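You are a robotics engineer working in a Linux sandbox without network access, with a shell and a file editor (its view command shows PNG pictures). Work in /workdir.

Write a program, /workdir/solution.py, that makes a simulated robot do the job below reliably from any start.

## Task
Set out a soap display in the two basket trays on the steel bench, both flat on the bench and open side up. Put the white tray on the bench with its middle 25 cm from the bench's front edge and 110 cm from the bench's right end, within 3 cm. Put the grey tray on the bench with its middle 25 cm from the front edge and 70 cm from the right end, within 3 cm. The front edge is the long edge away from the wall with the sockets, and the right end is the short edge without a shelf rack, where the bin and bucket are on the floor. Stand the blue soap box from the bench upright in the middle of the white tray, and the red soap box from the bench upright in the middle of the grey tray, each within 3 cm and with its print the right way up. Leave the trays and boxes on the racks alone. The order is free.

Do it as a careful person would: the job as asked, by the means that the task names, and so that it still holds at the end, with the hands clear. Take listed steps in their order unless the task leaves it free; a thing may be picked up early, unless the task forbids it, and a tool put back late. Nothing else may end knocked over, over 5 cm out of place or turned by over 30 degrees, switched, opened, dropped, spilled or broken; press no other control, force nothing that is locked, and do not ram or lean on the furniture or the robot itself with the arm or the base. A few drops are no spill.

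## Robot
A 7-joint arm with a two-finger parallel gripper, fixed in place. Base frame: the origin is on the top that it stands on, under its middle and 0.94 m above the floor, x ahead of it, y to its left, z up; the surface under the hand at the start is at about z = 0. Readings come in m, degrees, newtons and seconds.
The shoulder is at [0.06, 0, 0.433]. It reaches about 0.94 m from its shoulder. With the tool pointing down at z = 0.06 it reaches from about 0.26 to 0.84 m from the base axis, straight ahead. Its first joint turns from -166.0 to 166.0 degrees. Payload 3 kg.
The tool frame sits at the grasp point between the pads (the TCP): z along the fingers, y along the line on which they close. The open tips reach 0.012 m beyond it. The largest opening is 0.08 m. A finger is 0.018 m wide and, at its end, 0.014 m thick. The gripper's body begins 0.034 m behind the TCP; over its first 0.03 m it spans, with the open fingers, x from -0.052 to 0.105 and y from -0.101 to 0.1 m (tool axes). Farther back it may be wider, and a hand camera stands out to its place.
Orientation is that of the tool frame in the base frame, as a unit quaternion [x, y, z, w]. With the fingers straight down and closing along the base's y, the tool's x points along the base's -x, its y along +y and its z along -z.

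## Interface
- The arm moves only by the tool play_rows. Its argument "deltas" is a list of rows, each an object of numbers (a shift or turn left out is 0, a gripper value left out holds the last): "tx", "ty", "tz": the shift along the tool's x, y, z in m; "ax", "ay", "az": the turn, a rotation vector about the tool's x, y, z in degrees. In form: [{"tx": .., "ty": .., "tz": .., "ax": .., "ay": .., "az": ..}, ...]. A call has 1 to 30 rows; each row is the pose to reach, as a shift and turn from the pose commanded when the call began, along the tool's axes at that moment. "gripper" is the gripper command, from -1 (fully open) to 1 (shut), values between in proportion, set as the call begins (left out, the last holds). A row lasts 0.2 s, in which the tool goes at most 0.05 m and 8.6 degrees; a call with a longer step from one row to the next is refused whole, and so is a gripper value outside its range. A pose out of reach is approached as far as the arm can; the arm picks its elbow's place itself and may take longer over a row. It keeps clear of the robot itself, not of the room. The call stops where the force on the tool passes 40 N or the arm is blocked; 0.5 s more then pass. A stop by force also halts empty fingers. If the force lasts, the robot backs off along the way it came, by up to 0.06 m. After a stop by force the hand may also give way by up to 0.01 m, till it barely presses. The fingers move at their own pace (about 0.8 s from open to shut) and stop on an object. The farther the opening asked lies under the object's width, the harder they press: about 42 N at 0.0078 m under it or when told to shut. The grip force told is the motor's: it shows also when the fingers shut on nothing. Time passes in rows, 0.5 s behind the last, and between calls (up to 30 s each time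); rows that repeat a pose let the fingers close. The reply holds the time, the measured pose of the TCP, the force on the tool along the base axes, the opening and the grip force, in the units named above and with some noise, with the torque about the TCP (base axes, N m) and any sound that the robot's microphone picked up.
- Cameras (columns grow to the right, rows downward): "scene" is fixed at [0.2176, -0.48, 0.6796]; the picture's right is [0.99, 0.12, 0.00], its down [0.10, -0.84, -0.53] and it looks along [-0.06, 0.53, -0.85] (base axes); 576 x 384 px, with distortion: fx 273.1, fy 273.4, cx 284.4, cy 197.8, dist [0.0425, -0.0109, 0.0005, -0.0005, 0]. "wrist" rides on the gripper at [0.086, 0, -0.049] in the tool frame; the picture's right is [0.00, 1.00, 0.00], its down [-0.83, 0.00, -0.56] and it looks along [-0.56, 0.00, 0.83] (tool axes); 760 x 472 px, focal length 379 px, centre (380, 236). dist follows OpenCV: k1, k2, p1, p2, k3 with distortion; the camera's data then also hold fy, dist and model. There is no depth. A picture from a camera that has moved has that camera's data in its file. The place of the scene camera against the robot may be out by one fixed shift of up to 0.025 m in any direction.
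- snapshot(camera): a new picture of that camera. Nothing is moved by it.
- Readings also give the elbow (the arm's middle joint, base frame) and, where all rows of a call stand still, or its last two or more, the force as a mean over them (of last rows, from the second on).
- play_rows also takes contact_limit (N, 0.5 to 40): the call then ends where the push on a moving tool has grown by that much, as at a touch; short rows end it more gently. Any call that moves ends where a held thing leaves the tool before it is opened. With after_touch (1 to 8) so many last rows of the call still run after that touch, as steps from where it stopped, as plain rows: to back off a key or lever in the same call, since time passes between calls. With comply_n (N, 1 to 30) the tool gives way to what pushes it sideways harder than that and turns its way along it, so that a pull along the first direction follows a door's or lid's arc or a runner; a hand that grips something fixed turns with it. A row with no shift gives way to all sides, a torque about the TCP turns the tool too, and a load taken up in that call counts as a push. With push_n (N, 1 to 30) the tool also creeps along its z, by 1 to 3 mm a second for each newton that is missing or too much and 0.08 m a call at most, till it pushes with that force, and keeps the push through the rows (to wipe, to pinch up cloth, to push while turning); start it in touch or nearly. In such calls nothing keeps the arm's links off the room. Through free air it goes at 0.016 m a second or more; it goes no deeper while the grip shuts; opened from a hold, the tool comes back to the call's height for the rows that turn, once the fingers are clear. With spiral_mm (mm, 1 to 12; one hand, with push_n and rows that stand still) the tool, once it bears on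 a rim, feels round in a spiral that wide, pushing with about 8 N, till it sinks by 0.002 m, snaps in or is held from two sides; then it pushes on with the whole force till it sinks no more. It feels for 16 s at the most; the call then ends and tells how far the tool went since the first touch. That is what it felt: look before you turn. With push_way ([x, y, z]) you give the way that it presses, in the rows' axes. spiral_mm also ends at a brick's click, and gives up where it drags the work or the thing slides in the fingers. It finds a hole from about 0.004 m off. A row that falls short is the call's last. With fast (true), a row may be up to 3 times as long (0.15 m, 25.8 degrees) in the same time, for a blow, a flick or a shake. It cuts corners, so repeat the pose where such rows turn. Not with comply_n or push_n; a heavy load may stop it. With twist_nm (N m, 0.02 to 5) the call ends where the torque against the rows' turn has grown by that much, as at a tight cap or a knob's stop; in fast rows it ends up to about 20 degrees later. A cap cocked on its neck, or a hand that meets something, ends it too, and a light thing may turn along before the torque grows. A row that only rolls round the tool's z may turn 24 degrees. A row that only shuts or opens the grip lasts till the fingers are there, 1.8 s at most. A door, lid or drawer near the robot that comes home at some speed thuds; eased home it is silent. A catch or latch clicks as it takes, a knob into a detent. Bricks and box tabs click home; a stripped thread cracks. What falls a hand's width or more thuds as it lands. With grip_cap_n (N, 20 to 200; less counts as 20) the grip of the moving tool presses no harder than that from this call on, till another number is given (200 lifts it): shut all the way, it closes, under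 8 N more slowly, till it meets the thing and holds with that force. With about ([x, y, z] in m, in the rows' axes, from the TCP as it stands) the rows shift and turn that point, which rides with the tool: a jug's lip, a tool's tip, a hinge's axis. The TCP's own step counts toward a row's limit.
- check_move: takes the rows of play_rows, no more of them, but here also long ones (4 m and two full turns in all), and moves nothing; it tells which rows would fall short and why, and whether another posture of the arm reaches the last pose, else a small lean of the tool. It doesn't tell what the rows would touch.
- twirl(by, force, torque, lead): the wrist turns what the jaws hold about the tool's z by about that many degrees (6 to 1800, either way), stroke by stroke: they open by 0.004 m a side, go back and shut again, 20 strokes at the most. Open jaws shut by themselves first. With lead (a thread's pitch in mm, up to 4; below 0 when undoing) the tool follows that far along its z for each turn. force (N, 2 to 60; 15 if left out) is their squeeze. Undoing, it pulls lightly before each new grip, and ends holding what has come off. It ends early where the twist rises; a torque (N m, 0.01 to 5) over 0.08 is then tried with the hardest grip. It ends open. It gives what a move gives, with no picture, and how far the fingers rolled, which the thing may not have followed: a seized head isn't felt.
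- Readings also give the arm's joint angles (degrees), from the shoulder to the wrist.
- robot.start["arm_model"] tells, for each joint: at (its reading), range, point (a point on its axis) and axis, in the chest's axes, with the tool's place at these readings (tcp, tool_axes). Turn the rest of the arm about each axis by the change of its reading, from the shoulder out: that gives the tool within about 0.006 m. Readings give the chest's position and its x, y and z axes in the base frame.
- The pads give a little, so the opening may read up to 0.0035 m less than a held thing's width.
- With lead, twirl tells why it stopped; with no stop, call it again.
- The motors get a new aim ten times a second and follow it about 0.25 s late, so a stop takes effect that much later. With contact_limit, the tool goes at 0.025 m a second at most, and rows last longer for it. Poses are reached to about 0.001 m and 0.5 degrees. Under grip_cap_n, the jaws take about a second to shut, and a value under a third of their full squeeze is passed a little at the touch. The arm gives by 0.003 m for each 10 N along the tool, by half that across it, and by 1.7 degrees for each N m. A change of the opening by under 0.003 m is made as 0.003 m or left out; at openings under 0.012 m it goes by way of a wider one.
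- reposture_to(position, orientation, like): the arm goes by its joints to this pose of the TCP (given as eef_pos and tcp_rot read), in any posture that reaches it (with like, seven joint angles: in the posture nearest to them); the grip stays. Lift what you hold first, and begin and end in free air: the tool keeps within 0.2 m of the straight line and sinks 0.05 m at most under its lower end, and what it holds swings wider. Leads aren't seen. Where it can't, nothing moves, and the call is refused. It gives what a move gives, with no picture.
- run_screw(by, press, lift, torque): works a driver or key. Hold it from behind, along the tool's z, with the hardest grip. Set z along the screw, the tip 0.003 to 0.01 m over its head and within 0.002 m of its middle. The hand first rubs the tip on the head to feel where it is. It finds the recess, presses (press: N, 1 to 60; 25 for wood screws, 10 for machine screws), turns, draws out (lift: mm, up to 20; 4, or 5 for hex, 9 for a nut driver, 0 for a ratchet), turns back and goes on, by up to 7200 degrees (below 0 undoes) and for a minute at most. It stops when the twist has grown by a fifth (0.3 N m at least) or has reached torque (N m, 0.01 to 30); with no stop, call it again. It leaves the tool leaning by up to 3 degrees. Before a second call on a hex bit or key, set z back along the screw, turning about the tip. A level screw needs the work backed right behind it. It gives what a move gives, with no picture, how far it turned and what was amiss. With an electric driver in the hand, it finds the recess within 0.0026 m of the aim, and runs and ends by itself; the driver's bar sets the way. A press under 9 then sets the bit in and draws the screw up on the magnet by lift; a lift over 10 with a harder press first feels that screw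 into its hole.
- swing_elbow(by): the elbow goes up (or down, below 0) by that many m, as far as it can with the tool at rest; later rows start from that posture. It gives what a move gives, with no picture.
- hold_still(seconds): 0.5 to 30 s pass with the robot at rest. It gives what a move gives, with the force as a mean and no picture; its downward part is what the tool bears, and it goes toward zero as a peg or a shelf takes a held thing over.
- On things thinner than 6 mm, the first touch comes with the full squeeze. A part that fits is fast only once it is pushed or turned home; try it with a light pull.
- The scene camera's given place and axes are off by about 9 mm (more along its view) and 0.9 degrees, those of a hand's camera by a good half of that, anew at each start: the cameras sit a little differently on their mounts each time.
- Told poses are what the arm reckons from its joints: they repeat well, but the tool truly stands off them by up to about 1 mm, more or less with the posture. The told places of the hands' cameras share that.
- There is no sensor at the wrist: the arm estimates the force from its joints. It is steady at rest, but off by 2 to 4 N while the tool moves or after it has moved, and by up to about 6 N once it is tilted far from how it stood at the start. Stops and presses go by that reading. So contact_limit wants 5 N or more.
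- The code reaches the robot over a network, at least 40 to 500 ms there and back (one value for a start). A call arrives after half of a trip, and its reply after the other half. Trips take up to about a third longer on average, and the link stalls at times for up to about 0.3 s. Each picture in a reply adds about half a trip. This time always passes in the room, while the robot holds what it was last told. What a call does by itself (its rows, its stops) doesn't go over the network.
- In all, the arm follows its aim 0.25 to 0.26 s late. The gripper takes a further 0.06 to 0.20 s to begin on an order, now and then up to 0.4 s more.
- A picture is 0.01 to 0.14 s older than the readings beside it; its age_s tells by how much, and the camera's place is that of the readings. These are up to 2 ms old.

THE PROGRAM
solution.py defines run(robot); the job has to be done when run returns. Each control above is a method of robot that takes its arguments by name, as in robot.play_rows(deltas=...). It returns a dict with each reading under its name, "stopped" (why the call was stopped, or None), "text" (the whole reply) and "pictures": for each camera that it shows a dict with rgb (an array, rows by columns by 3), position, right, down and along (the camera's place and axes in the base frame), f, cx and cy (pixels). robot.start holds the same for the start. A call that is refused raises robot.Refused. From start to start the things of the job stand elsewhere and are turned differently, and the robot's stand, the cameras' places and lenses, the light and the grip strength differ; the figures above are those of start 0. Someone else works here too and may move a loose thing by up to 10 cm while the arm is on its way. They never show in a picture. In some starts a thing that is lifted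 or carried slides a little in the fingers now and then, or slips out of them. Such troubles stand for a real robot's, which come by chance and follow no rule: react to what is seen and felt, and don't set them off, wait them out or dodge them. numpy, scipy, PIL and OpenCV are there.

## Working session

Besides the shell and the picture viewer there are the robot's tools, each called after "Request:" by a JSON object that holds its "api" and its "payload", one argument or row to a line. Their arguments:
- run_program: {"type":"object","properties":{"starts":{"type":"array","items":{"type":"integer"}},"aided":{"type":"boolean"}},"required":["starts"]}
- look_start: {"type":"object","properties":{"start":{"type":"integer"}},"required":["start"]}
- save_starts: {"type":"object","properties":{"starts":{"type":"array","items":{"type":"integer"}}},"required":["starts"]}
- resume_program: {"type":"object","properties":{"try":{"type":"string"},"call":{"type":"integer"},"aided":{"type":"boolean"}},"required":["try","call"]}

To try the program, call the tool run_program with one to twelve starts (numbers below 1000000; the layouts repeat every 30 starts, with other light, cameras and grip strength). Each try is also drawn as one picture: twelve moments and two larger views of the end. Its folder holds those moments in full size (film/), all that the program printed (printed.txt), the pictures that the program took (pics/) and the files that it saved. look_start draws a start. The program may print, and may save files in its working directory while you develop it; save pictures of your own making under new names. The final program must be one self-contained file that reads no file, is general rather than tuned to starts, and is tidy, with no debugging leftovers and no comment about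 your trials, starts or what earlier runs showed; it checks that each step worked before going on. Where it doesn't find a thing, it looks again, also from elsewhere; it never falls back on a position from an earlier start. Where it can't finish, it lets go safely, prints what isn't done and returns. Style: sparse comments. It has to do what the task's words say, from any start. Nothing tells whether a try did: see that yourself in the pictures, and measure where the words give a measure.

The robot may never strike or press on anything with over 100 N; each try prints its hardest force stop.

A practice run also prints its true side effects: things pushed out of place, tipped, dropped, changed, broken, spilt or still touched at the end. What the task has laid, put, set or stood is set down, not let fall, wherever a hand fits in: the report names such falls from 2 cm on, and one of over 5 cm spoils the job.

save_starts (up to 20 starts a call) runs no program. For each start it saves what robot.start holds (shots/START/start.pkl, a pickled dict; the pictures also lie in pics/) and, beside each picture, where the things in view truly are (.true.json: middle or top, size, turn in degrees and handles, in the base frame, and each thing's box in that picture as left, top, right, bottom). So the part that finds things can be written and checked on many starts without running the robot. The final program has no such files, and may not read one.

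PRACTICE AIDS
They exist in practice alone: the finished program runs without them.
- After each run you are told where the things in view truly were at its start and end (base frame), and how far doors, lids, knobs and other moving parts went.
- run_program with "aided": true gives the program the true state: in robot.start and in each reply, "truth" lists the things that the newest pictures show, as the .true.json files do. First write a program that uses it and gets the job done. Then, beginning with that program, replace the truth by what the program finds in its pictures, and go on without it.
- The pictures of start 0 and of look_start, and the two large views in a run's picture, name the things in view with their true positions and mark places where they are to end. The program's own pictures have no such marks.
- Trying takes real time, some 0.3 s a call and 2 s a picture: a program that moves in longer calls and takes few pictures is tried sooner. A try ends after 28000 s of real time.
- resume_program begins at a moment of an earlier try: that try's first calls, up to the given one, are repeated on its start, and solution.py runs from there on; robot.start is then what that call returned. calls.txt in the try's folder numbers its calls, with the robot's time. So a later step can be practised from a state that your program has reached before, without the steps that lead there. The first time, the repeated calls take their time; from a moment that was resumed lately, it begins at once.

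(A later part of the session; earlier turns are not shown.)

View /workdir/runs/018_start7/film.png

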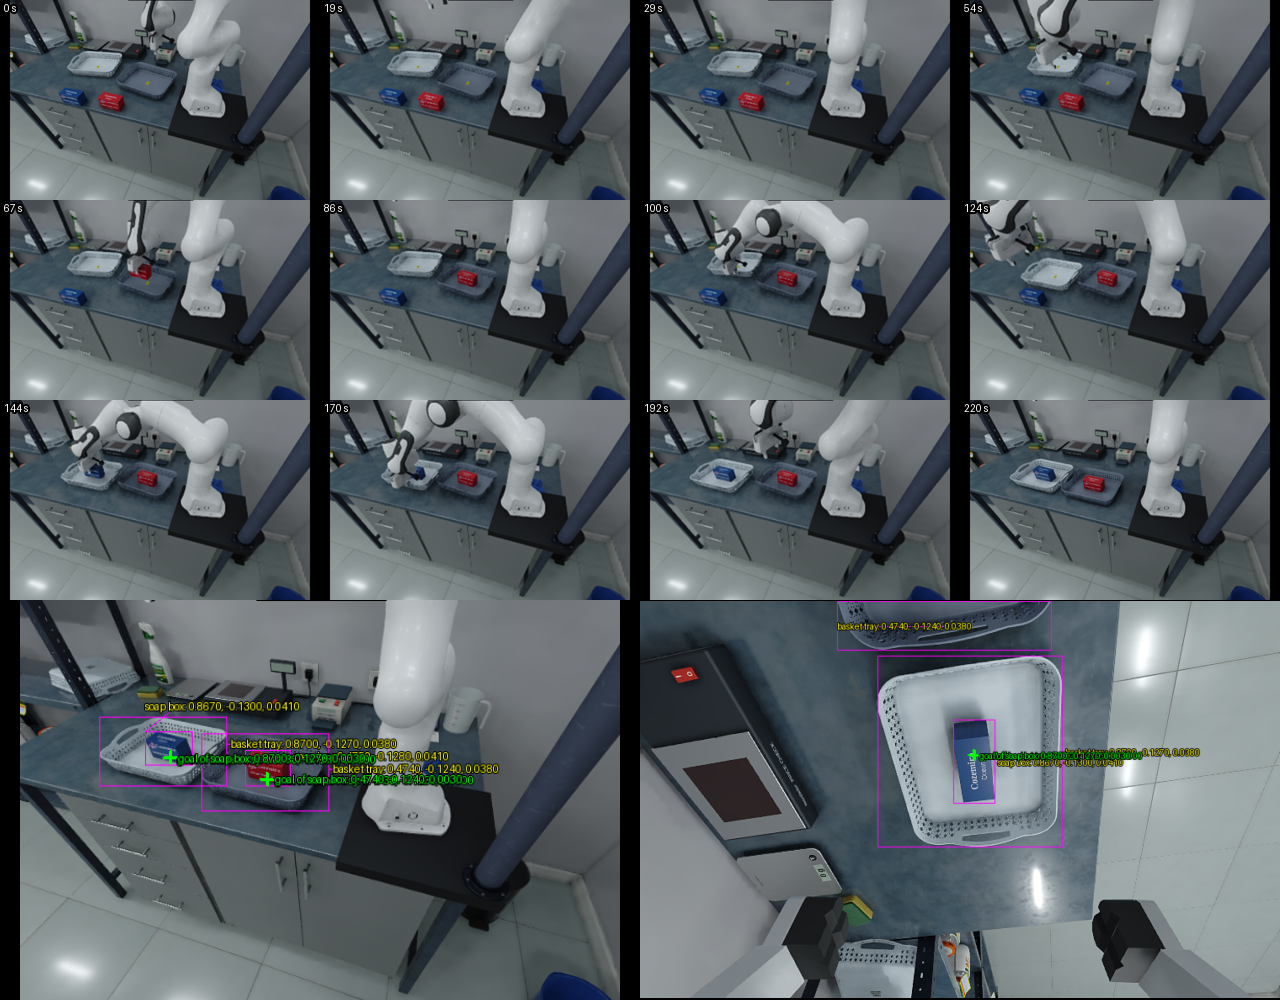

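Request:
{"api": "run_program", "payload": {
  "starts": [120,151,182,213,244,275,306,337,368,399]
}}

```text
start 120: the program ran to its end; ended at 249 s after 121 calls; force stops 0; side effects: none; picture: runs/019_start120/film.png
truly, at the start (base frame, m): basket tray middle [0.37, 0.176, 0.038], turned 10.0 degrees; stocking bench top top [0.677, 0.223, 0.0], turned 0.0 degrees; basket tray middle [0.897, 0.073, 0.038], turned -10.0 degrees; soap box middle [0.516, -0.06, 0.038], turned 0.0 degrees; tray top [0.37, 0.176, 0.003], turned 10.0 degrees; soap box middle [0.707, -0.154, 0.038], turned 0.0 degrees; grey tray top [0.897, 0.073, 0.003], turned -10.0 degrees
truly, at the end (base frame, m): basket tray middle [0.418, 0.023, 0.038], turned 1.0 degrees; stocking bench top top [0.677, 0.223, 0.0], turned 0.0 degrees; basket tray middle [0.821, 0.025, 0.038], turned 1.0 degrees; soap box middle [0.418, 0.022, 0.041], turned 1.0 degrees; tray top [0.418, 0.023, 0.003], turned 1.0 degrees; soap box middle [0.82, 0.024, 0.041], turned 1.0 degrees; grey tray top [0.821, 0.025, 0.003], turned 1.0 degrees
truly, parts that move: kitchen scale tare button slides from 0 (shut) to 2 (open) mm: -0 at the start, -0 to -0 on the way, -0 at the end
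Done: both trays are in place, each with its box upright in the middle.

start 151: the program ran to its end; ended at 265 s after 132 calls; force stops 0; side effects: none; picture: runs/019_start151/film.png
truly, at the start (base frame, m): basket tray middle [0.78, 0.467, 0.038], turned -125.0 degrees; basket tray middle [0.479, 0.103, 0.038], turned -145.0 degrees; soap box middle [0.518, 0.648, 0.038], turned -135.0 degrees; tray top [0.78, 0.467, 0.003], turned -125.0 degrees; soap box middle [0.355, 0.393, 0.038], turned -135.0 degrees; grey tray top [0.479, 0.103, 0.003], turned -145.0 degrees
truly, at the end (base frame, m): basket tray middle [0.707, 0.527, 0.038], turned -137.0 degrees; stocking bench top top [0.669, 0.212, 0.0], turned -135.0 degrees; basket tray middle [0.421, 0.245, 0.038], turned -136.0 degrees; soap box middle [0.706, 0.525, 0.041], turned -138.0 degrees; soap box middle [0.424, 0.244, 0.041], turned -137.0 degrees
truly, parts that move: print key slides from 0 (shut) to 3 (open) mm: -0 at the start, -0 to -0 on the way, -0 at the end; printer switch turns from 8 (shut) to -8 (open) degrees: 8 at the start, 8 to 8 on the way, 8 at the end; price checker switch turns from 8 (shut) to -8 (open) degrees: 8 at the start, 8 to 8 on the way, 8 at the end; printer lid turns from 0 (shut) to 100 (open) degrees: -0 at the start, -0 to -0 on the way, -0 at the end
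Done: both trays are in place, each with its box upright in the middle.

start 182: the program ran to its end; ended at 246 s after 115 calls; force stops 0; side effects: none; picture: runs/019_start182/film.png
truly, at the start (base frame, m): basket tray middle [0.366, 0.257, 0.038], turned 10.0 degrees; basket tray middle [0.821, 0.18, 0.038], turned -10.0 degrees; soap box middle [0.477, -0.019, 0.038], turned 0.0 degrees; tray top [0.366, 0.257, 0.003], turned 10.0 degrees; soap box middle [0.658, -0.136, 0.038], turned 0.0 degrees
truly, at the end (base frame, m): basket tray middle [0.375, 0.07, 0.038], turned 1.0 degrees; stocking bench top top [0.627, 0.273, 0.0], turned 0.0 degrees; basket tray middle [0.782, 0.074, 0.038], turned -1.0 degrees; soap box middle [0.377, 0.068, 0.041], turned 1.0 degrees; soap box middle [0.779, 0.08, 0.041], turned 0.0 degrees; grey tray top [0.782, 0.074, 0.003], turned -1.0 degrees
truly, parts that move: top drawer unit drawer slides from 0 (shut) to 465 (open) mm: 0 at the start, 0 to 0 on the way, 0 at the end; price checker switch turns from 8 (shut) to -8 (open) degrees: 8 at the start, 8 to 8 on the way, 8 at the end; second drawer unit drawer slides from 0 (shut) to 465 (open) mm: 0 at the start, 0 to 0 on the way, 0 at the end
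Done: both trays are in place, each with its box upright in the middle.

start 213: the program ran to its end; ended at 349 s after 150 calls; force stops 0; side effects: none; picture: runs/019_start213/film.png
truly, at the start (base frame, m): basket tray middle [0.353, 0.231, 0.038], turned 10.0 degrees; stocking bench top top [0.627, 0.273, 0.0], turned 0.0 degrees; basket tray middle [0.85, 0.22, 0.038], turned -10.0 degrees; soap box middle [0.428, -0.105, 0.038], turned 0.0 degrees; tray top [0.353, 0.231, 0.003], turned 10.0 degrees; soap box middle [0.681, -0.117, 0.038], turned 0.0 degrees; grey tray top [0.85, 0.22, 0.003], turned -10.0 degrees
truly, at the end (base frame, m): basket tray middle [0.369, 0.074, 0.038], turned 1.0 degrees; stocking bench top top [0.627, 0.273, 0.0], turned 0.0 degrees; basket tray middle [0.775, 0.074, 0.038], turned 0.0 degrees; soap box middle [0.369, 0.074, 0.041], turned 1.0 degrees; tray top [0.369, 0.074, 0.003], turned 1.0 degrees; soap box middle [0.773, 0.077, 0.041], turned 0.0 degrees; grey tray top [0.775, 0.074, 0.003], turned 0.0 degrees
truly, parts that move: kitchen scale tare button slides from 0 (shut) to 2 (open) mm: -0 at the start, -0 to -0 on the way, -0 at the end; price checker switch turns from 8 (shut) to -8 (open) degrees: 8 at the start, 8 to 8 on the way, 8 at the end; print key slides from 0 (shut) to 3 (open) mm: -0 at the start, -0 to -0 on the way, -0 at the end; printer switch turns from 8 (shut) to -8 (open) degrees: 8 at the start, 8 to 8 on the way, 8 at the end
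Done: both trays are in place, each with its box upright in the middle.

start 244: the program ran to its end; ended at 262 s after 121 calls; force stops 0; side effects: none; picture: runs/019_start244/film.png
truly, at the start (base frame, m): basket tray middle [0.35, 0.22, 0.038], turned 10.0 degrees; stocking bench top top [0.627, 0.273, 0.0], turned 0.0 degrees; basket tray middle [0.859, 0.14, 0.038], turned -10.0 degrees; soap box middle [0.408, -0.053, 0.038], turned 0.0 degrees; tray top [0.35, 0.22, 0.003], turned 10.0 degrees; soap box middle [0.764, -0.124, 0.038], turned 0.0 degrees; grey tray top [0.859, 0.14, 0.003], turned -10.0 degrees
truly, at the end (base frame, m): basket tray middle [0.373, 0.073, 0.038], turned 1.0 degrees; stocking bench top top [0.627, 0.273, 0.0], turned 0.0 degrees; basket tray middle [0.781, 0.073, 0.038], turned -1.0 degrees; soap box middle [0.375, 0.07, 0.041], turned 0.0 degrees; tray top [0.373, 0.073, 0.003], turned 1.0 degrees; soap box middle [0.781, 0.073, 0.041], turned -1.0 degrees; grey tray top [0.781, 0.073, 0.003], turned -1.0 degrees
truly, parts that move: top drawer unit drawer slides from 0 (shut) to 465 (open) mm: 0 at the start, 0 to 0 on the way, 0 at the end; price checker switch turns from 8 (shut) to -8 (open) degrees: 8 at the start, 8 to 8 on the way, 8 at the end; second drawer unit drawer slides from 0 (shut) to 465 (open) mm: 0 at the start, 0 to 0 on the way, 0 at the end
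Done: both trays are in place, each with its box upright in the middle.

start 275: the program ran to its end; ended at 390 s after 172 calls; force stops 0; side effects: none; picture: runs/019_start275/film.png
truly, at the start (base frame, m): basket tray middle [0.373, 0.166, 0.038], turned 10.0 degrees; stocking bench top top [0.627, 0.273, 0.0], turned 0.0 degrees; basket tray middle [0.86, 0.144, 0.038], turned -10.0 degrees; soap box middle [0.42, -0.12, 0.038], turned 0.0 degrees; tray top [0.373, 0.166, 0.003], turned 10.0 degrees; soap box middle [0.669, -0.117, 0.038], turned 0.0 degrees; grey tray top [0.86, 0.144, 0.003], turned -10.0 degrees
truly, at the end (base frame, m): basket tray middle [0.373, 0.073, 0.038], turned 1.0 degrees; stocking bench top top [0.627, 0.273, 0.0], turned 0.0 degrees; basket tray middle [0.78, 0.072, 0.038], turned -1.0 degrees; soap box middle [0.376, 0.071, 0.041], turned 1.0 degrees; tray top [0.373, 0.073, 0.003], turned 1.0 degrees; soap box middle [0.78, 0.074, 0.041], turned 0.0 degrees; grey tray top [0.78, 0.072, 0.003], turned -1.0 degrees
truly, parts that move: top drawer unit drawer slides from 0 (shut) to 465 (open) mm: 0 at the start, 0 to 0 on the way, 0 at the end; price checker switch turns from 8 (shut) to -8 (open) degrees: 8 at the start, 8 to 8 on the way, 8 at the end; second drawer unit drawer slides from 0 (shut) to 465 (open) mm: 0 at the start, 0 to 0 on the way, 0 at the end; printer switch turns from 8 (shut) to -8 (open) degrees: 8 at the start, 8 to 8 on the way, 8 at the end
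Done: both trays are in place, each with its box upright in the middle.

start 306: the program ran to its end; ended at 216 s after 121 calls; force stops 0; side effects: none; picture: runs/019_start306/film.png
truly, at the start (base frame, m): basket tray middle [0.725, 0.491, 0.038], turned -125.0 degrees; stocking bench top top [0.634, 0.248, 0.0], turned -135.0 degrees; basket tray middle [0.386, 0.212, 0.038], turned -145.0 degrees; soap box middle [0.457, 0.61, 0.038], turned -135.0 degrees; tray top [0.725, 0.491, 0.003], turned -125.0 degrees; soap box middle [0.257, 0.469, 0.038], turned -135.0 degrees; grey tray top [0.386, 0.212, 0.003], turned -145.0 degrees
truly, at the end (base frame, m): basket tray middle [0.67, 0.562, 0.038], turned -137.0 degrees; stocking bench top top [0.634, 0.248, 0.0], turned -135.0 degrees; basket tray middle [0.383, 0.28, 0.038], turned -136.0 degrees; soap box middle [0.668, 0.562, 0.041], turned -137.0 degrees; soap box middle [0.385, 0.279, 0.041], turned -137.0 degrees
truly, parts that move: print key slides from 0 (shut) to 3 (open) mm: -0 at the start, -0 to -0 on the way, -0 at the end; printer switch turns from 8 (shut) to -8 (open) degrees: 8 at the start, 8 to 8 on the way, 8 at the end; price checker switch turns from 8 (shut) to -8 (open) degrees: 8 at the start, 8 to 8 on the way, 8 at the end; top drawer unit drawer slides from 0 (shut) to 465 (open) mm: 0 at the start, 0 to 0 on the way, 0 at the end; kitchen scale tare button slides from 0 (shut) to 2 (open) mm: -0 at the start, -0 to -0 on the way, -0 at the end
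Done: both trays are in place, each with its box upright in the middle.

start 337: the program ran to its end; ended at 263 s after 122 calls; force stops 0; side effects: none; picture: runs/019_start337/film.png
truly, at the start (base frame, m): basket tray middle [0.871, -0.292, 0.038], turned -170.0 degrees; stocking bench top top [0.623, -0.323, 0.0], turned 180.0 degrees; basket tray middle [0.409, -0.208, 0.038], turned 170.0 degrees; soap box middle [0.778, 0.102, 0.038], turned 180.0 degrees; tray top [0.871, -0.292, 0.003], turned -170.0 degrees; soap box middle [0.533, 0.069, 0.038], turned 180.0 degrees; grey tray top [0.409, -0.208, 0.003], turned 170.0 degrees; price checker switch middle [0.628, -0.545, 0.06], turned to 8.0 degrees (shut 8.0, open -8.0); label printer middle [0.39, -0.603, 0.038], turned 180.0 degrees; printer lid middle [0.39, -0.673, 0.082], turned to -0.0 degrees (shut 0.0, open 100.0)
truly, at the end (base frame, m): basket tray middle [0.869, -0.126, 0.038], turned 178.0 degrees; stocking bench top top [0.623, -0.323, 0.0], turned 180.0 degrees; basket tray middle [0.472, -0.122, 0.038], turned 179.0 degrees; soap box middle [0.867, -0.125, 0.041], turned 178.0 degrees; tray top [0.869, -0.126, 0.003], turned 178.0 degrees; soap box middle [0.472, -0.124, 0.041], turned 179.0 degrees; grey tray top [0.472, -0.122, 0.003], turned 179.0 degrees
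truly, parts that move: price checker switch turns from 8 (shut) to -8 (open) degrees: 8 at the start, 8 to 8 on the way, 8 at the end; printer lid turns from 0 (shut) to 100 (open) degrees: -0 at the start, -0 to -0 on the way, -0 at the end; top drawer unit drawer slides from 0 (shut) to 465 (open) mm: 0 at the start, 0 to 0 on the way, 0 at the end
Done: both trays are in place, each with its box upright in the middle.

start 368: the program ran to its end; ended at 323 s after 132 calls; force stops 0; side effects: none; picture: runs/019_start368/film.png
truly, at the start (base frame, m): basket tray middle [0.401, 0.196, 0.038], turned 10.0 degrees; stocking bench top top [0.677, 0.323, 0.0], turned 0.0 degrees; basket tray middle [0.899, 0.175, 0.038], turned -10.0 degrees; soap box middle [0.447, -0.042, 0.038], turned 0.0 degrees; tray top [0.401, 0.196, 0.003], turned 10.0 degrees; soap box middle [0.812, -0.063, 0.038], turned 0.0 degrees; grey tray top [0.899, 0.175, 0.003], turned -10.0 degrees; price checker switch middle [0.672, 0.545, 0.06], turned to 8.0 degrees (shut 8.0, open -8.0); price checker middle [0.535, 0.595, 0.095], turned 0.0 degrees
truly, at the end (base frame, m): basket tray middle [0.419, 0.124, 0.038], turned 1.0 degrees; stocking bench top top [0.677, 0.323, 0.0], turned 0.0 degrees; basket tray middle [0.822, 0.124, 0.038], turned 0.0 degrees; soap box middle [0.419, 0.123, 0.041], turned 1.0 degrees; tray top [0.419, 0.124, 0.003], turned 1.0 degrees; soap box middle [0.822, 0.126, 0.041], turned 0.0 degrees; grey tray top [0.822, 0.124, 0.003], turned 0.0 degrees
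truly, parts that move: price checker switch turns from 8 (shut) to -8 (open) degrees: 8 at the start, 8 to 8 on the way, 8 at the end; top drawer unit drawer slides from 0 (shut) to 465 (open) mm: 0 at the start, 0 to 0 on the way, 0 at the end; second drawer unit drawer slides from 0 (shut) to 465 (open) mm: 0 at the start, 0 to 0 on the way, 0 at the end
Done: both trays are in place, each with its box upright in the middle.

start 399: the program ran to its end; ended at 292 s after 133 calls; force stops 0; side effects: none; picture: runs/019_start399/film.png
truly, at the start (base frame, m): basket tray middle [0.382, 0.193, 0.038], turned 10.0 degrees; stocking bench top top [0.677, 0.223, 0.0], turned 0.0 degrees; basket tray middle [0.906, 0.061, 0.038], turned -10.0 degrees; soap box middle [0.489, -0.072, 0.038], turned 0.0 degrees; tray top [0.382, 0.193, 0.003], turned 10.0 degrees; soap box middle [0.749, -0.174, 0.038], turned 0.0 degrees; grey tray top [0.906, 0.061, 0.003], turned -10.0 degrees
truly, at the end (base frame, m): basket tray middle [0.425, 0.024, 0.038], turned 1.0 degrees; stocking bench top top [0.677, 0.223, 0.0], turned 0.0 degrees; basket tray middle [0.826, 0.025, 0.038], turned 1.0 degrees; soap box middle [0.425, 0.023, 0.041], turned 1.0 degrees; tray top [0.425, 0.024, 0.003], turned 1.0 degrees; soap box middle [0.825, 0.028, 0.041], turned 1.0 degrees; grey tray top [0.826, 0.025, 0.003], turned 1.0 degrees
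truly, parts that move: top drawer unit drawer slides from 0 (shut) to 465 (open) mm: 0 at the start, 0 to 0 on the way, 0 at the end; second drawer unit drawer slides from 0 (shut) to 465 (open) mm: 0 at the start, 0 to 0 on the way, 0 at the end; kitchen scale tare button slides from 0 (shut) to 2 (open) mm: -0 at the start, -0 to -0 on the way, -0 at the end
Done: both trays are in place, each with its box upright in the middle.
```

Request:
{"api": "run_program", "payload": {
  "starts": [430,461,492,523,554,585,616,647,678,709]
}}

```text
start 430: the program ran to its end; ended at 248 s after 121 calls; force stops 0; side effects: none; picture: runs/020_start430/film.png
truly, at the start (base frame, m): basket tray middle [0.371, -0.114, 0.038], turned -35.0 degrees; stocking bench top top [0.707, -0.25, 0.0], turned -45.0 degrees; basket tray middle [0.762, -0.462, 0.038], turned -55.0 degrees; soap box middle [0.273, -0.395, 0.038], turned -45.0 degrees; tray top [0.371, -0.114, 0.003], turned -35.0 degrees; soap box middle [0.49, -0.599, 0.038], turned -45.0 degrees; grey tray top [0.762, -0.462, 0.003], turned -55.0 degrees; kitchen scale tare button middle [0.558, 0.233, 0.019], slid to -0.0 (shut 0.0, open 0.002); price checker middle [0.799, 0.043, 0.095], turned -45.0 degrees; price checker switch middle [0.86, -0.09, 0.06], turned to 8.0 degrees (shut 8.0, open -8.0)
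truly, at the end (base frame, m): basket tray middle [0.385, -0.213, 0.038], turned -44.0 degrees; stocking bench top top [0.707, -0.25, 0.0], turned -45.0 degrees; basket tray middle [0.67, -0.497, 0.038], turned -44.0 degrees; soap box middle [0.385, -0.217, 0.041], turned -43.0 degrees; soap box middle [0.668, -0.495, 0.041], turned -44.0 degrees
truly, parts that move: kitchen scale tare button slides from 0 (shut) to 2 (open) mm: -0 at the start, -0 to -0 on the way, -0 at the end; price checker switch turns from 8 (shut) to -8 (open) degrees: 8 at the start, 8 to 8 on the way, 8 at the end; top drawer unit drawer slides from 0 (shut) to 465 (open) mm: 0 at the start, 0 to 0 on the way, 0 at the end; second drawer unit drawer slides from 0 (shut) to 465 (open) mm: 0 at the start, 0 to 0 on the way, 0 at the end; print key slides from 0 (shut) to 3 (open) mm: -0 at the start, -0 to -0 on the way, -0 at the end; printer switch turns from 8 (shut) to -8 (open) degrees: 8 at the start, 8 to 8 on the way, 8 at the end
Done: both trays are in place, each with its box upright in the middle.

start 461: the program ran to its end; ended at 252 s after 121 calls; force stops 0; side effects: none; picture: runs/020_start461/film.png
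truly, at the start (base frame, m): basket tray middle [0.333, 0.297, 0.038], turned 10.0 degrees; stocking bench top top [0.677, 0.323, 0.0], turned 0.0 degrees; basket tray middle [0.87, 0.25, 0.038], turned -10.0 degrees; soap box middle [0.524, -0.023, 0.038], turned 0.0 degrees; tray top [0.333, 0.297, 0.003], turned 10.0 degrees; soap box middle [0.734, -0.069, 0.038], turned 0.0 degrees; grey tray top [0.87, 0.25, 0.003], turned -10.0 degrees
truly, at the end (base frame, m): basket tray middle [0.421, 0.123, 0.038], turned 1.0 degrees; stocking bench top top [0.677, 0.323, 0.0], turned 0.0 degrees; basket tray middle [0.823, 0.124, 0.038], turned 1.0 degrees; soap box middle [0.421, 0.124, 0.041], turned 1.0 degrees; soap box middle [0.823, 0.126, 0.041], turned 1.0 degrees
truly, parts that move: kitchen scale tare button slides from 0 (shut) to 2 (open) mm: -0 at the start, -0 to -0 on the way, -0 at the end; price checker switch turns from 8 (shut) to -8 (open) degrees: 8 at the start, 8 to 8 on the way, 8 at the end
Done: both trays are in place, each with its box upright in the middle.

start 492: the program ran to its end; ended at 240 s after 132 calls; force stops 0; side effects: none; picture: runs/020_start492/film.png
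truly, at the start (base frame, m): basket tray middle [0.78, 0.474, 0.038], turned -125.0 degrees; basket tray middle [0.444, 0.122, 0.038], turned -145.0 degrees; soap box middle [0.494, 0.579, 0.038], turned -135.0 degrees; tray top [0.78, 0.474, 0.003], turned -125.0 degrees; soap box middle [0.326, 0.405, 0.038], turned -135.0 degrees; grey tray top [0.444, 0.122, 0.003], turned -145.0 degrees
truly, at the end (base frame, m): basket tray middle [0.705, 0.524, 0.038], turned -137.0 degrees; stocking bench top top [0.669, 0.212, 0.0], turned -135.0 degrees; basket tray middle [0.419, 0.243, 0.038], turned -136.0 degrees; soap box middle [0.707, 0.521, 0.041], turned -137.0 degrees; soap box middle [0.423, 0.242, 0.041], turned -136.0 degrees
truly, parts that move: print key slides from 0 (shut) to 3 (open) mm: -0 at the start, -0 to -0 on the way, -0 at the end; printer switch turns from 8 (shut) to -8 (open) degrees: 8 at the start, 8 to 8 on the way, 8 at the end; price checker switch turns from 8 (shut) to -8 (open) degrees: 8 at the start, 8 to 8 on the way, 8 at the end; printer lid turns from 0 (shut) to 100 (open) degrees: -0 at the start, -0 to -0 on the way, -0 at the end
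Done: both trays are in place, each with its box upright in the middle.

start 523: the program ran to its end; ended at 289 s after 132 calls; force stops 0; side effects: none; picture: runs/020_start523/film.png
truly, at the start (base frame, m): basket tray middle [0.423, 0.209, 0.038], turned 10.0 degrees; stocking bench top top [0.677, 0.323, 0.0], turned 0.0 degrees; basket tray middle [0.899, 0.165, 0.038], turned -10.0 degrees; soap box middle [0.449, -0.088, 0.038], turned 0.0 degrees; tray top [0.423, 0.209, 0.003], turned 10.0 degrees; soap box middle [0.763, -0.057, 0.038], turned 0.0 degrees; grey tray top [0.899, 0.165, 0.003], turned -10.0 degrees
truly, at the end (base frame, m): basket tray middle [0.416, 0.124, 0.038], turned 1.0 degrees; stocking bench top top [0.677, 0.323, 0.0], turned 0.0 degrees; basket tray middle [0.818, 0.124, 0.038], turned 0.0 degrees; soap box middle [0.416, 0.123, 0.041], turned 1.0 degrees; soap box middle [0.816, 0.124, 0.041], turned 1.0 degrees; grey tray top [0.818, 0.124, 0.003], turned 0.0 degrees
truly, parts that move: kitchen scale tare button slides from 0 (shut) to 2 (open) mm: -0 at the start, -0 to -0 on the way, -0 at the end; price checker switch turns from 8 (shut) to -8 (open) degrees: 8 at the start, 8 to 8 on the way, 8 at the end
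Done: both trays are in place, each with its box upright in the middle.

start 554: the program ran to its end; ended at 289 s after 133 calls; force stops 0; side effects: none; picture: runs/020_start554/film.png
truly, at the start (base frame, m): basket tray middle [0.344, 0.125, 0.038], turned 10.0 degrees; stocking bench top top [0.677, 0.223, 0.0], turned 0.0 degrees; basket tray middle [0.879, 0.177, 0.038], turned -10.0 degrees; soap box middle [0.545, -0.132, 0.038], turned 0.0 degrees; tray top [0.344, 0.125, 0.003], turned 10.0 degrees; soap box middle [0.812, -0.195, 0.038], turned 0.0 degrees; grey tray top [0.879, 0.177, 0.003], turned -10.0 degrees
truly, at the end (base frame, m): basket tray middle [0.424, 0.021, 0.038], turned 1.0 degrees; stocking bench top top [0.677, 0.223, 0.0], turned 0.0 degrees; basket tray middle [0.827, 0.021, 0.038], turned 0.0 degrees; soap box middle [0.425, 0.019, 0.041], turned 1.0 degrees; soap box middle [0.826, 0.022, 0.041], turned 1.0 degrees; grey tray top [0.827, 0.021, 0.003], turned 0.0 degrees
truly, parts that move: kitchen scale tare button slides from 0 (shut) to 2 (open) mm: -0 at the start, -0 to -0 on the way, -0 at the end; price checker switch turns from 8 (shut) to -8 (open) degrees: 8 at the start, 8 to 8 on the way, 8 at the end; print key slides from 0 (shut) to 3 (open) mm: -0 at the start, -0 to -0 on the way, -0 at the end; printer switch turns from 8 (shut) to -8 (open) degrees: 8 at the start, 8 to 8 on the way, 8 at the end
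Done: both trays are in place, each with its box upright in the middle.

start 585: the program ran to its end; ended at 235 s after 121 calls; force stops 0; side effects: none; picture: runs/020_start585/film.png
truly, at the start (base frame, m): basket tray middle [0.363, 0.173, 0.038], turned 10.0 degrees; stocking bench top top [0.677, 0.223, 0.0], turned 0.0 degrees; basket tray middle [0.892, 0.13, 0.038], turned -10.0 degrees; soap box middle [0.534, -0.104, 0.038], turned 0.0 degrees; tray top [0.363, 0.173, 0.003], turned 10.0 degrees; soap box middle [0.784, -0.158, 0.038], turned 0.0 degrees; grey tray top [0.892, 0.13, 0.003], turned -10.0 degrees; price checker middle [0.535, 0.495, 0.095], turned 0.0 degrees; kitchen scale middle [0.175, 0.545, 0.009], turned 0.0 degrees; sponge middle [0.01, 0.44, 0.016]; price checker switch middle [0.672, 0.445, 0.06], turned to 8.0 degrees (shut 8.0, open -8.0)
truly, at the end (base frame, m): basket tray middle [0.416, 0.023, 0.038], turned 1.0 degrees; stocking bench top top [0.677, 0.223, 0.0], turned 0.0 degrees; basket tray middle [0.82, 0.024, 0.038], turned 0.0 degrees; soap box middle [0.416, 0.023, 0.041], turned 1.0 degrees; tray top [0.416, 0.023, 0.003], turned 1.0 degrees; soap box middle [0.819, 0.024, 0.041], turned 0.0 degrees
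truly, parts that move: price checker switch turns from 8 (shut) to -8 (open) degrees: 8 at the start, 8 to 8 on the way, 8 at the end; top drawer unit drawer slides from 0 (shut) to 465 (open) mm: 0 at the start, 0 to 0 on the way, 0 at the end; second drawer unit drawer slides from 0 (shut) to 465 (open) mm: 0 at the start, 0 to 0 on the way, 0 at the end
Done: both trays are in place, each with its box upright in the middle.

start 616: the program ran to its end; ended at 252 s after 121 calls; force stops 0; side effects: none; picture: runs/020_start616/film.png
truly, at the start (base frame, m): basket tray middle [0.374, 0.233, 0.038], turned 10.0 degrees; stocking bench top top [0.627, 0.273, 0.0], turned 0.0 degrees; basket tray middle [0.857, 0.088, 0.038], turned -10.0 degrees; soap box middle [0.446, -0.038, 0.038], turned 0.0 degrees; tray top [0.374, 0.233, 0.003], turned 10.0 degrees; soap box middle [0.673, -0.133, 0.038], turned 0.0 degrees; grey tray top [0.857, 0.088, 0.003], turned -10.0 degrees; price checker middle [0.485, 0.545, 0.095], turned 0.0 degrees; price checker switch middle [0.622, 0.495, 0.06], turned to 8.0 degrees (shut 8.0, open -8.0); kitchen scale middle [0.125, 0.595, 0.009], turned 0.0 degrees
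truly, at the end (base frame, m): basket tray middle [0.371, 0.072, 0.038], turned 0.0 degrees; stocking bench top top [0.627, 0.273, 0.0], turned 0.0 degrees; basket tray middle [0.778, 0.073, 0.038], turned -2.0 degrees; soap box middle [0.372, 0.071, 0.041], turned 0.0 degrees; tray top [0.371, 0.072, 0.003], turned 0.0 degrees; soap box middle [0.776, 0.072, 0.041], turned -2.0 degrees; grey tray top [0.778, 0.073, 0.003], turned -2.0 degrees
truly, parts that move: price checker switch turns from 8 (shut) to -8 (open) degrees: 8 at the start, 8 to 8 on the way, 8 at the end; top drawer unit drawer slides from 0 (shut) to 465 (open) mm: 0 at the start, 0 to 0 on the way, 0 at the end; print key slides from 0 (shut) to 3 (open) mm: -0 at the start, -0 to -0 on the way, -0 at the end; printer switch turns from 8 (shut) to -8 (open) degrees: 8 at the start, 8 to 8 on the way, 8 at the end; second drawer unit drawer slides from 0 (shut) to 465 (open) mm: 0 at the start, 0 to 0 on the way, 0 at the end
Done: both trays are in place, each with its box upright in the middle.

start 647: the program ran to its end; ended at 244 s after 121 calls; force stops 0; side effects: none; picture: runs/020_start647/film.png
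truly, at the start (base frame, m): basket tray middle [0.781, 0.444, 0.038], turned -125.0 degrees; basket tray middle [0.452, 0.129, 0.038], turned -145.0 degrees; soap box middle [0.558, 0.572, 0.038], turned -135.0 degrees; tray top [0.781, 0.444, 0.003], turned -125.0 degrees; soap box middle [0.274, 0.493, 0.038], turned -135.0 degrees; grey tray top [0.452, 0.129, 0.003], turned -145.0 degrees
truly, at the end (base frame, m): basket tray middle [0.672, 0.565, 0.038], turned -136.0 degrees; stocking bench top top [0.634, 0.247, 0.0], turned -135.0 degrees; basket tray middle [0.388, 0.284, 0.038], turned -136.0 degrees; soap box middle [0.669, 0.564, 0.041], turned -136.0 degrees; soap box middle [0.387, 0.283, 0.041], turned -136.0 degrees
truly, parts that move: print key slides from 0 (shut) to 3 (open) mm: -0 at the start, -0 to -0 on the way, -0 at the end; printer switch turns from 8 (shut) to -8 (open) degrees: 8 at the start, 8 to 8 on the way, 8 at the end; price checker switch turns from 8 (shut) to -8 (open) degrees: 8 at the start, 8 to 8 on the way, 8 at the end; printer lid turns from 0 (shut) to 100 (open) degrees: -0 at the start, -0 to -0 on the way, -0 at the end
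Done: both trays are in place, each with its box upright in the middle.

start 678: the program ran to its end; ended at 269 s after 132 calls; force stops 0; side effects: none; picture: runs/020_start678/film.png
truly, at the start (base frame, m): basket tray middle [0.39, -0.092, 0.038], turned -35.0 degrees; stocking bench top top [0.707, -0.25, 0.0], turned -45.0 degrees; basket tray middle [0.769, -0.437, 0.038], turned -55.0 degrees; soap box middle [0.333, -0.357, 0.038], turned -45.0 degrees; tray top [0.39, -0.092, 0.003], turned -35.0 degrees; soap box middle [0.434, -0.566, 0.038], turned -45.0 degrees; grey tray top [0.769, -0.437, 0.003], turned -55.0 degrees
truly, at the end (base frame, m): basket tray middle [0.384, -0.207, 0.038], turned -44.0 degrees; stocking bench top top [0.707, -0.25, 0.0], turned -45.0 degrees; basket tray middle [0.668, -0.491, 0.038], turned -44.0 degrees; soap box middle [0.386, -0.207, 0.041], turned -44.0 degrees; soap box middle [0.668, -0.491, 0.041], turned -44.0 degrees
truly, parts that move: kitchen scale tare button slides from 0 (shut) to 2 (open) mm: -0 at the start, -0 to -0 on the way, -0 at the end; price checker switch turns from 8 (shut) to -8 (open) degrees: 8 at the start, 8 to 8 on the way, 8 at the end
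Done: both trays are in place, each with its box upright in the middle.

start 709: the program ran to its end; ended at 515 s after 246 calls; force stops 0; side effects: none; picture: runs/020_start709/film.png
truly, at the start (base frame, m): basket tray middle [0.365, 0.074, 0.038], turned 10.0 degrees; stocking bench top top [0.627, 0.173, 0.0], turned 0.0 degrees; basket tray middle [0.857, 0.124, 0.038], turned -10.0 degrees; soap box middle [0.491, -0.156, 0.038], turned 0.0 degrees; tray top [0.365, 0.074, 0.003], turned 10.0 degrees; soap box middle [0.661, -0.209, 0.038], turned 0.0 degrees; grey tray top [0.857, 0.124, 0.003], turned -10.0 degrees; price checker switch middle [0.622, 0.395, 0.06], turned to 8.0 degrees (shut 8.0, open -8.0)
truly, at the end (base frame, m): basket tray middle [0.37, -0.026, 0.038], turned 1.0 degrees; stocking bench top top [0.627, 0.173, 0.0], turned 0.0 degrees; basket tray middle [0.775, -0.026, 0.038], turned 0.0 degrees; soap box middle [0.37, -0.028, 0.041], turned 1.0 degrees; tray top [0.37, -0.026, 0.003], turned 1.0 degrees; soap box middle [0.773, -0.024, 0.041], turned 180.0 degrees; grey tray top [0.775, -0.026, 0.003], turned 0.0 degrees
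truly, parts that move: price checker switch turns from 8 (shut) to -8 (open) degrees: 8 at the start, 8 to 8 on the way, 8 at the end; top drawer unit drawer slides from 0 (shut) to 465 (open) mm: 0 at the start, 0 to 0 on the way, 0 at the end; second drawer unit drawer slides from 0 (shut) to 465 (open) mm: 0 at the start, 0 to 0 on the way, 0 at the end; print key slides from 0 (shut) to 3 (open) mm: -0 at the start, -0 to -0 on the way, -0 at the end; printer switch turns from 8 (shut) to -8 (open) degrees: 8 at the start, 8 to 8 on the way, 8 at the end; printer lid turns from 0 (shut) to 100 (open) degrees: -0 at the start, -0 to -0 on the way, -0 at the end
Done: both trays are in place, each with its box upright in the middle.
```

```bash
cd /workdir; ls runs/019_start120 runs/019_start120/film; cat runs/019_start120/printed.txt; head -5 runs/019_start120/calls.txt
```

```text
runs/019_start120:
calls.txt
film
film.png
pics
printed.txt
solution.py

runs/019_start120/film:
00_0s.png
01_20s.png
02_32s.png
03_65s.png
04_84s.png
05_101s.png
06_122s.png
07_138s.png
08_167s.png
09_197s.png
10_221s.png
11_249s.png
Done: both trays are in place, each with its box upright in the middle.
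1 1.6 s play_rows
2 3.7 s reposture_to
3 4.5 s play_rows
4 4.7 s snapshot
5 6.7 s reposture_to
```

View /workdir/runs/020_start709/film.png

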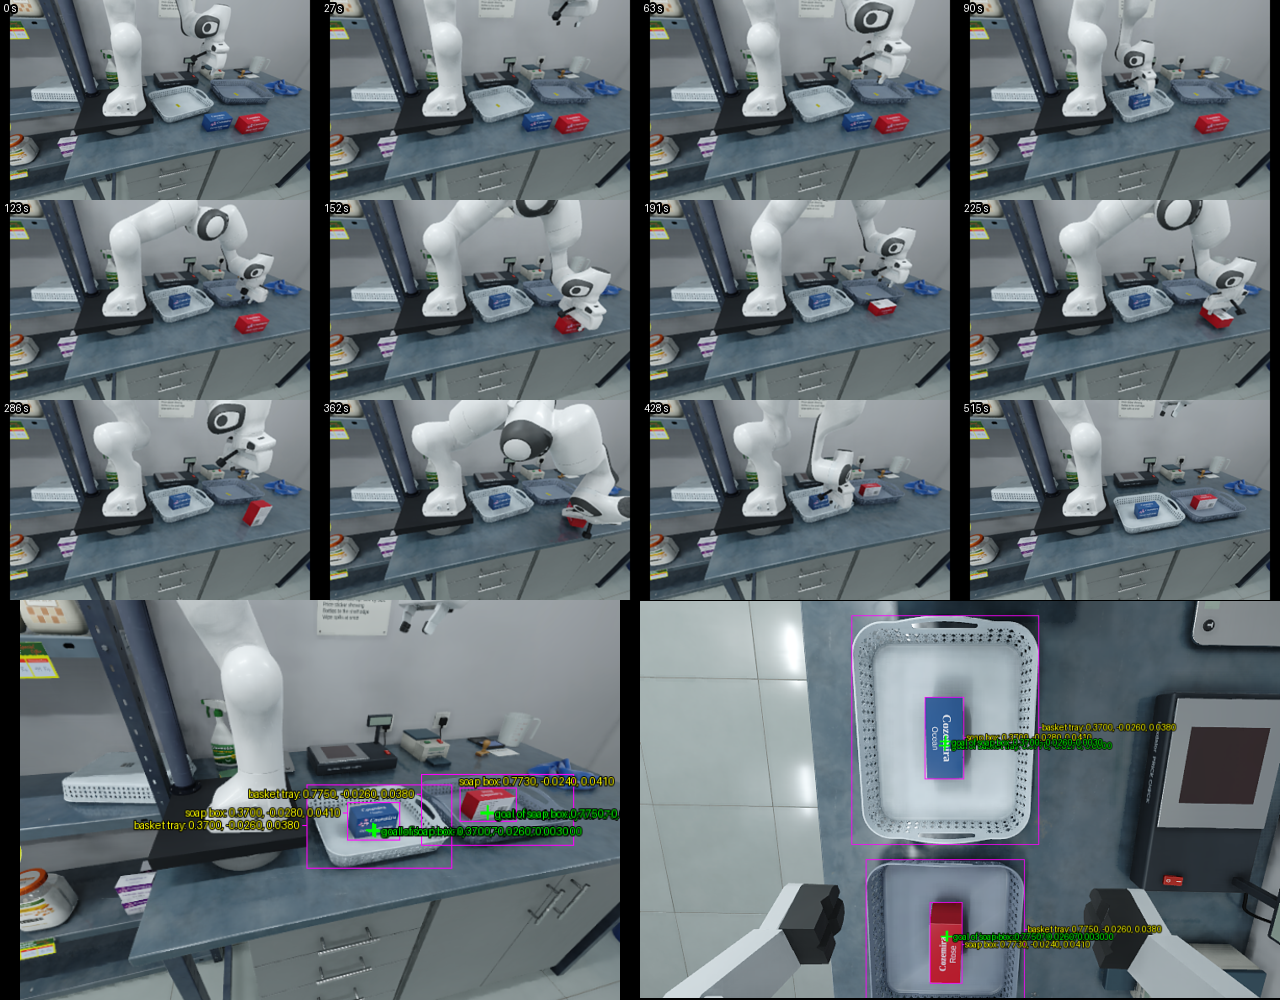

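```bash
cd /workdir; ls runs/020_start709/pics | tr '\n' ' '; awk '{printf "%s:%s:%s ", $1,$2,substr($4,1,4)}' runs/020_start709/calls.txt; ls dev
```

```text
000_scene.json 000_scene.png 000_wrist.json 000_wrist.png 004_wrist.json 004_wrist.png 008_wrist.json 008_wrist.png 011_wrist.json 011_wrist.png 015_wrist.json 015_wrist.png 018_wrist.json 018_wrist.png 022_wrist.json 022_wrist.png 026_wrist.json 026_wrist.png 029_wrist.json 029_wrist.png 033_wrist.json 033_wrist.png 037_wrist.json 037_wrist.png 040_wrist.json 040_wrist.png 045_wrist.json 045_wrist.png 061_wrist.json 061_wrist.png 064_wrist.json 064_wrist.png 069_wrist.json 069_wrist.png 082_wrist.json 082_wrist.png 085_wrist.json 085_wrist.png 090_wrist.json 090_wrist.png 101_wrist.json 101_wrist.png 105_wrist.json 105_wrist.png 110_wrist.json 110_wrist.png 121_wrist.json 121_wrist.png 125_wrist.json 125_wrist.png 130_wrist.json 130_wrist.png 142_wrist.json 142_wrist.png 145_wrist.json 145_wrist.png 150_wrist.json 150_wrist.png 161_wrist.json 161_wrist.png 164_wrist.json 164_wrist.png 168_wrist.json 168_wrist.png 171_wrist.json 171_wrist.png 176_wrist.json 176_wrist.png 187_wrist.json 187_wrist.png 190_wrist.json 190_wrist.png 193_wrist.json 193_wrist.png 197_wrist.json 197_wrist.png 201_wrist.json 201_wrist.png 212_wrist.json 212_wrist.png 215_wrist.json 215_wrist.png 220_wrist.json 220_wrist.png 232_wrist.json 232_wrist.png 235_wrist.json 235_wrist.png 240_wrist.json 240_wrist.png 251_wrist.json 251_wrist.png 254_wrist.json 254_wrist.png 258_wrist.json 258_wrist.png 263_wrist.json 263_wrist.png 267_wrist.json 267_wrist.png 271_wrist.json 271_wrist.png 282_wrist.json 282_wrist.png 285_wrist.json 285_wrist.png 1:1.2:play 2:3.6:repo 3:4.5:play 4:4.8:snap 5:6.9:repo 6:7.8:play 7:8.0:snap 8:10.2:repo 9:11.1:play 10:11.3:snap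 11:13.5:repo 12:14.4:play 13:14.6:snap 14:16.8:repo 15:17.7:play 16:17.9:snap 17:21.9:repo 18:22.9:play 19:23.1:snap 20:25.4:repo 21:27.1:play 22:27.4:snap 23:30.0:repo 24:30.9:play 25:31.1:snap 26:36.0:repo 27:37.0:play 28:37.2:snap 29:40.1:repo 30:41.0:play 31:41.3:snap 32:43.2:repo 33:44.1:play 34:44.3:snap 35:63.1:repo 36:65.5:play 37:66.4:play 38:66.6:snap 39:70.9:play 40:73.0:play 41:77.2:play 42:83.7:play 43:85.8:play 44:87.8:play 45:89.7:play 46:91.9:play 47:94.2:repo 48:95.1:play 49:95.4:snap 50:97.2:repo 51:98.2:play 52:98.4:snap 53:107.7:repo 54:110.2:play 55:111.1:play 56:111.3:snap 57:115.6:play 58:117.7:play 59:120.5:play 60:122.6:play 61:124.5:play 62:126.7:play 63:129.0:play 64:134.1:repo 65:135.1:play 66:135.3:snap 67:137.2:repo 68:138.1:play 69:138.3:snap 70:143.8:repo 71:146.1:play 72:147.1:play 73:147.3:snap 74:151.6:play 75:153.7:play 76:157.4:play 77:159.7:play 78:161.6:play 79:163.4:play 80:165.0:repo 81:165.9:play 82:166.2:snap 83:168.0:repo 84:168.9:play 85:169.2:snap 86:176.3:repo 87:178.6:play 88:179.6:play 89:179.8:snap 90:182.9:play 91:185.6:play 92:188.0:play 93:191.1:play 94:193.0:play 95:194.5:play 96:196.5:play 97:198.1:repo 98:199.1:play 99:199.3:snap 100:201.2:repo 101:202.1:play 102:202.3:snap 103:210.5:repo 104:212.8:play 105:214.0:play 106:214.2:snap 107:218.1:play 108:220.2:play 109:225.0:play 110:227.3:play 111:229.3:play 112:231.2:play 113:233.3:play 114:236.5:repo 115:237.4:play 116:237.7:snap 117:239.5:repo 118:240.5:play 119:240.7:snap 120:246.8:repo 121:249.3:play 122:250.3:play 123:250.5:snap 124:256.2:play 125:258.1:play 126:263.4:play 127:266.2:play 128:268.1:play 129:270.0:play 130:272.6:play 131:275.9:repo 132:276.8:play 133:277.0:snap 134:278.9:repo 135:279.8:play 136:280.1:snap 137:286.1:repo 138:287.1:play 139:287.3:snap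 140:291.1:repo 141:292.1:play 142:292.3:snap 143:298.6:repo 144:300.5:play 145:301.5:play 146:301.7:snap 147:306.0:play 148:307.9:play 149:311.8:play 150:314.2:play 151:316.3:play 152:318.3:play 153:320.2:play 154:322.7:repo 155:323.7:play 156:323.9:snap 157:325.8:repo 158:326.7:play 159:326.9:snap 160:333.6:repo 161:334.5:play 162:334.8:snap 163:340.6:repo 164:341.5:play 165:341.7:snap 166:346.8:repo 167:349.3:play 168:350.3:play 169:350.5:snap 170:354.8:play 171:356.7:play 172:361.9:play 173:364.5:play 174:366.7:play 175:368.6:play 176:371.1:play 177:373.9:repo 178:374.8:play 179:375.0:snap 180:376.9:repo 181:377.8:play 182:378.1:snap 183:384.7:repo 184:387.0:play 185:388.0:play 186:388.2:snap 187:392.5:play 188:394.6:play 189:399.6:play 190:405.3:play 191:407.6:play 192:409.8:play 193:411.7:play 194:413.6:play 195:415.3:repo 196:416.2:play 197:416.4:snap 198:418.3:repo 199:419.2:play 200:419.4:snap 201:425.0:repo 202:427.9:play 203:428.9:play 204:429.1:snap 205:433.3:play 206:435.5:play 207:441.6:play 208:444.4:play 209:446.4:play 210:449.0:play 211:451.1:play 212:454.2:repo 213:455.1:play 214:455.3:snap 215:457.2:repo 216:458.1:play 217:458.4:snap 218:462.9:repo 219:465.3:play 220:466.2:play 221:466.4:snap 222:468.9:play 223:471.2:play 224:472.9:repo 225:473.8:play 226:474.0:snap 227:475.9:repo 228:476.8:play 229:477.1:snap 230:482.5:repo 231:484.9:play 232:485.8:play 233:486.1:snap 234:490.4:play 235:492.5:play 236:500.5:play 237:502.6:play 238:504.5:play 239:506.7:play 240:508.8:play 241:510.4:repo 242:511.4:play 243:511.6:snap 244:513.5:repo 245:514.4:play 246:514.6:snap _all.py
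build.sh
collect.py
drop.py
lib.py
mont.py
montage.py
o.sh
s.sh
sc.py
t1.py
t10.py
t11.py
t12.py
t13.py
t14.py
t15.py
t2.py
t3.py
t4.py
t5.py
t6.py
t7.py
t8.py
t9.py
v0.py
```

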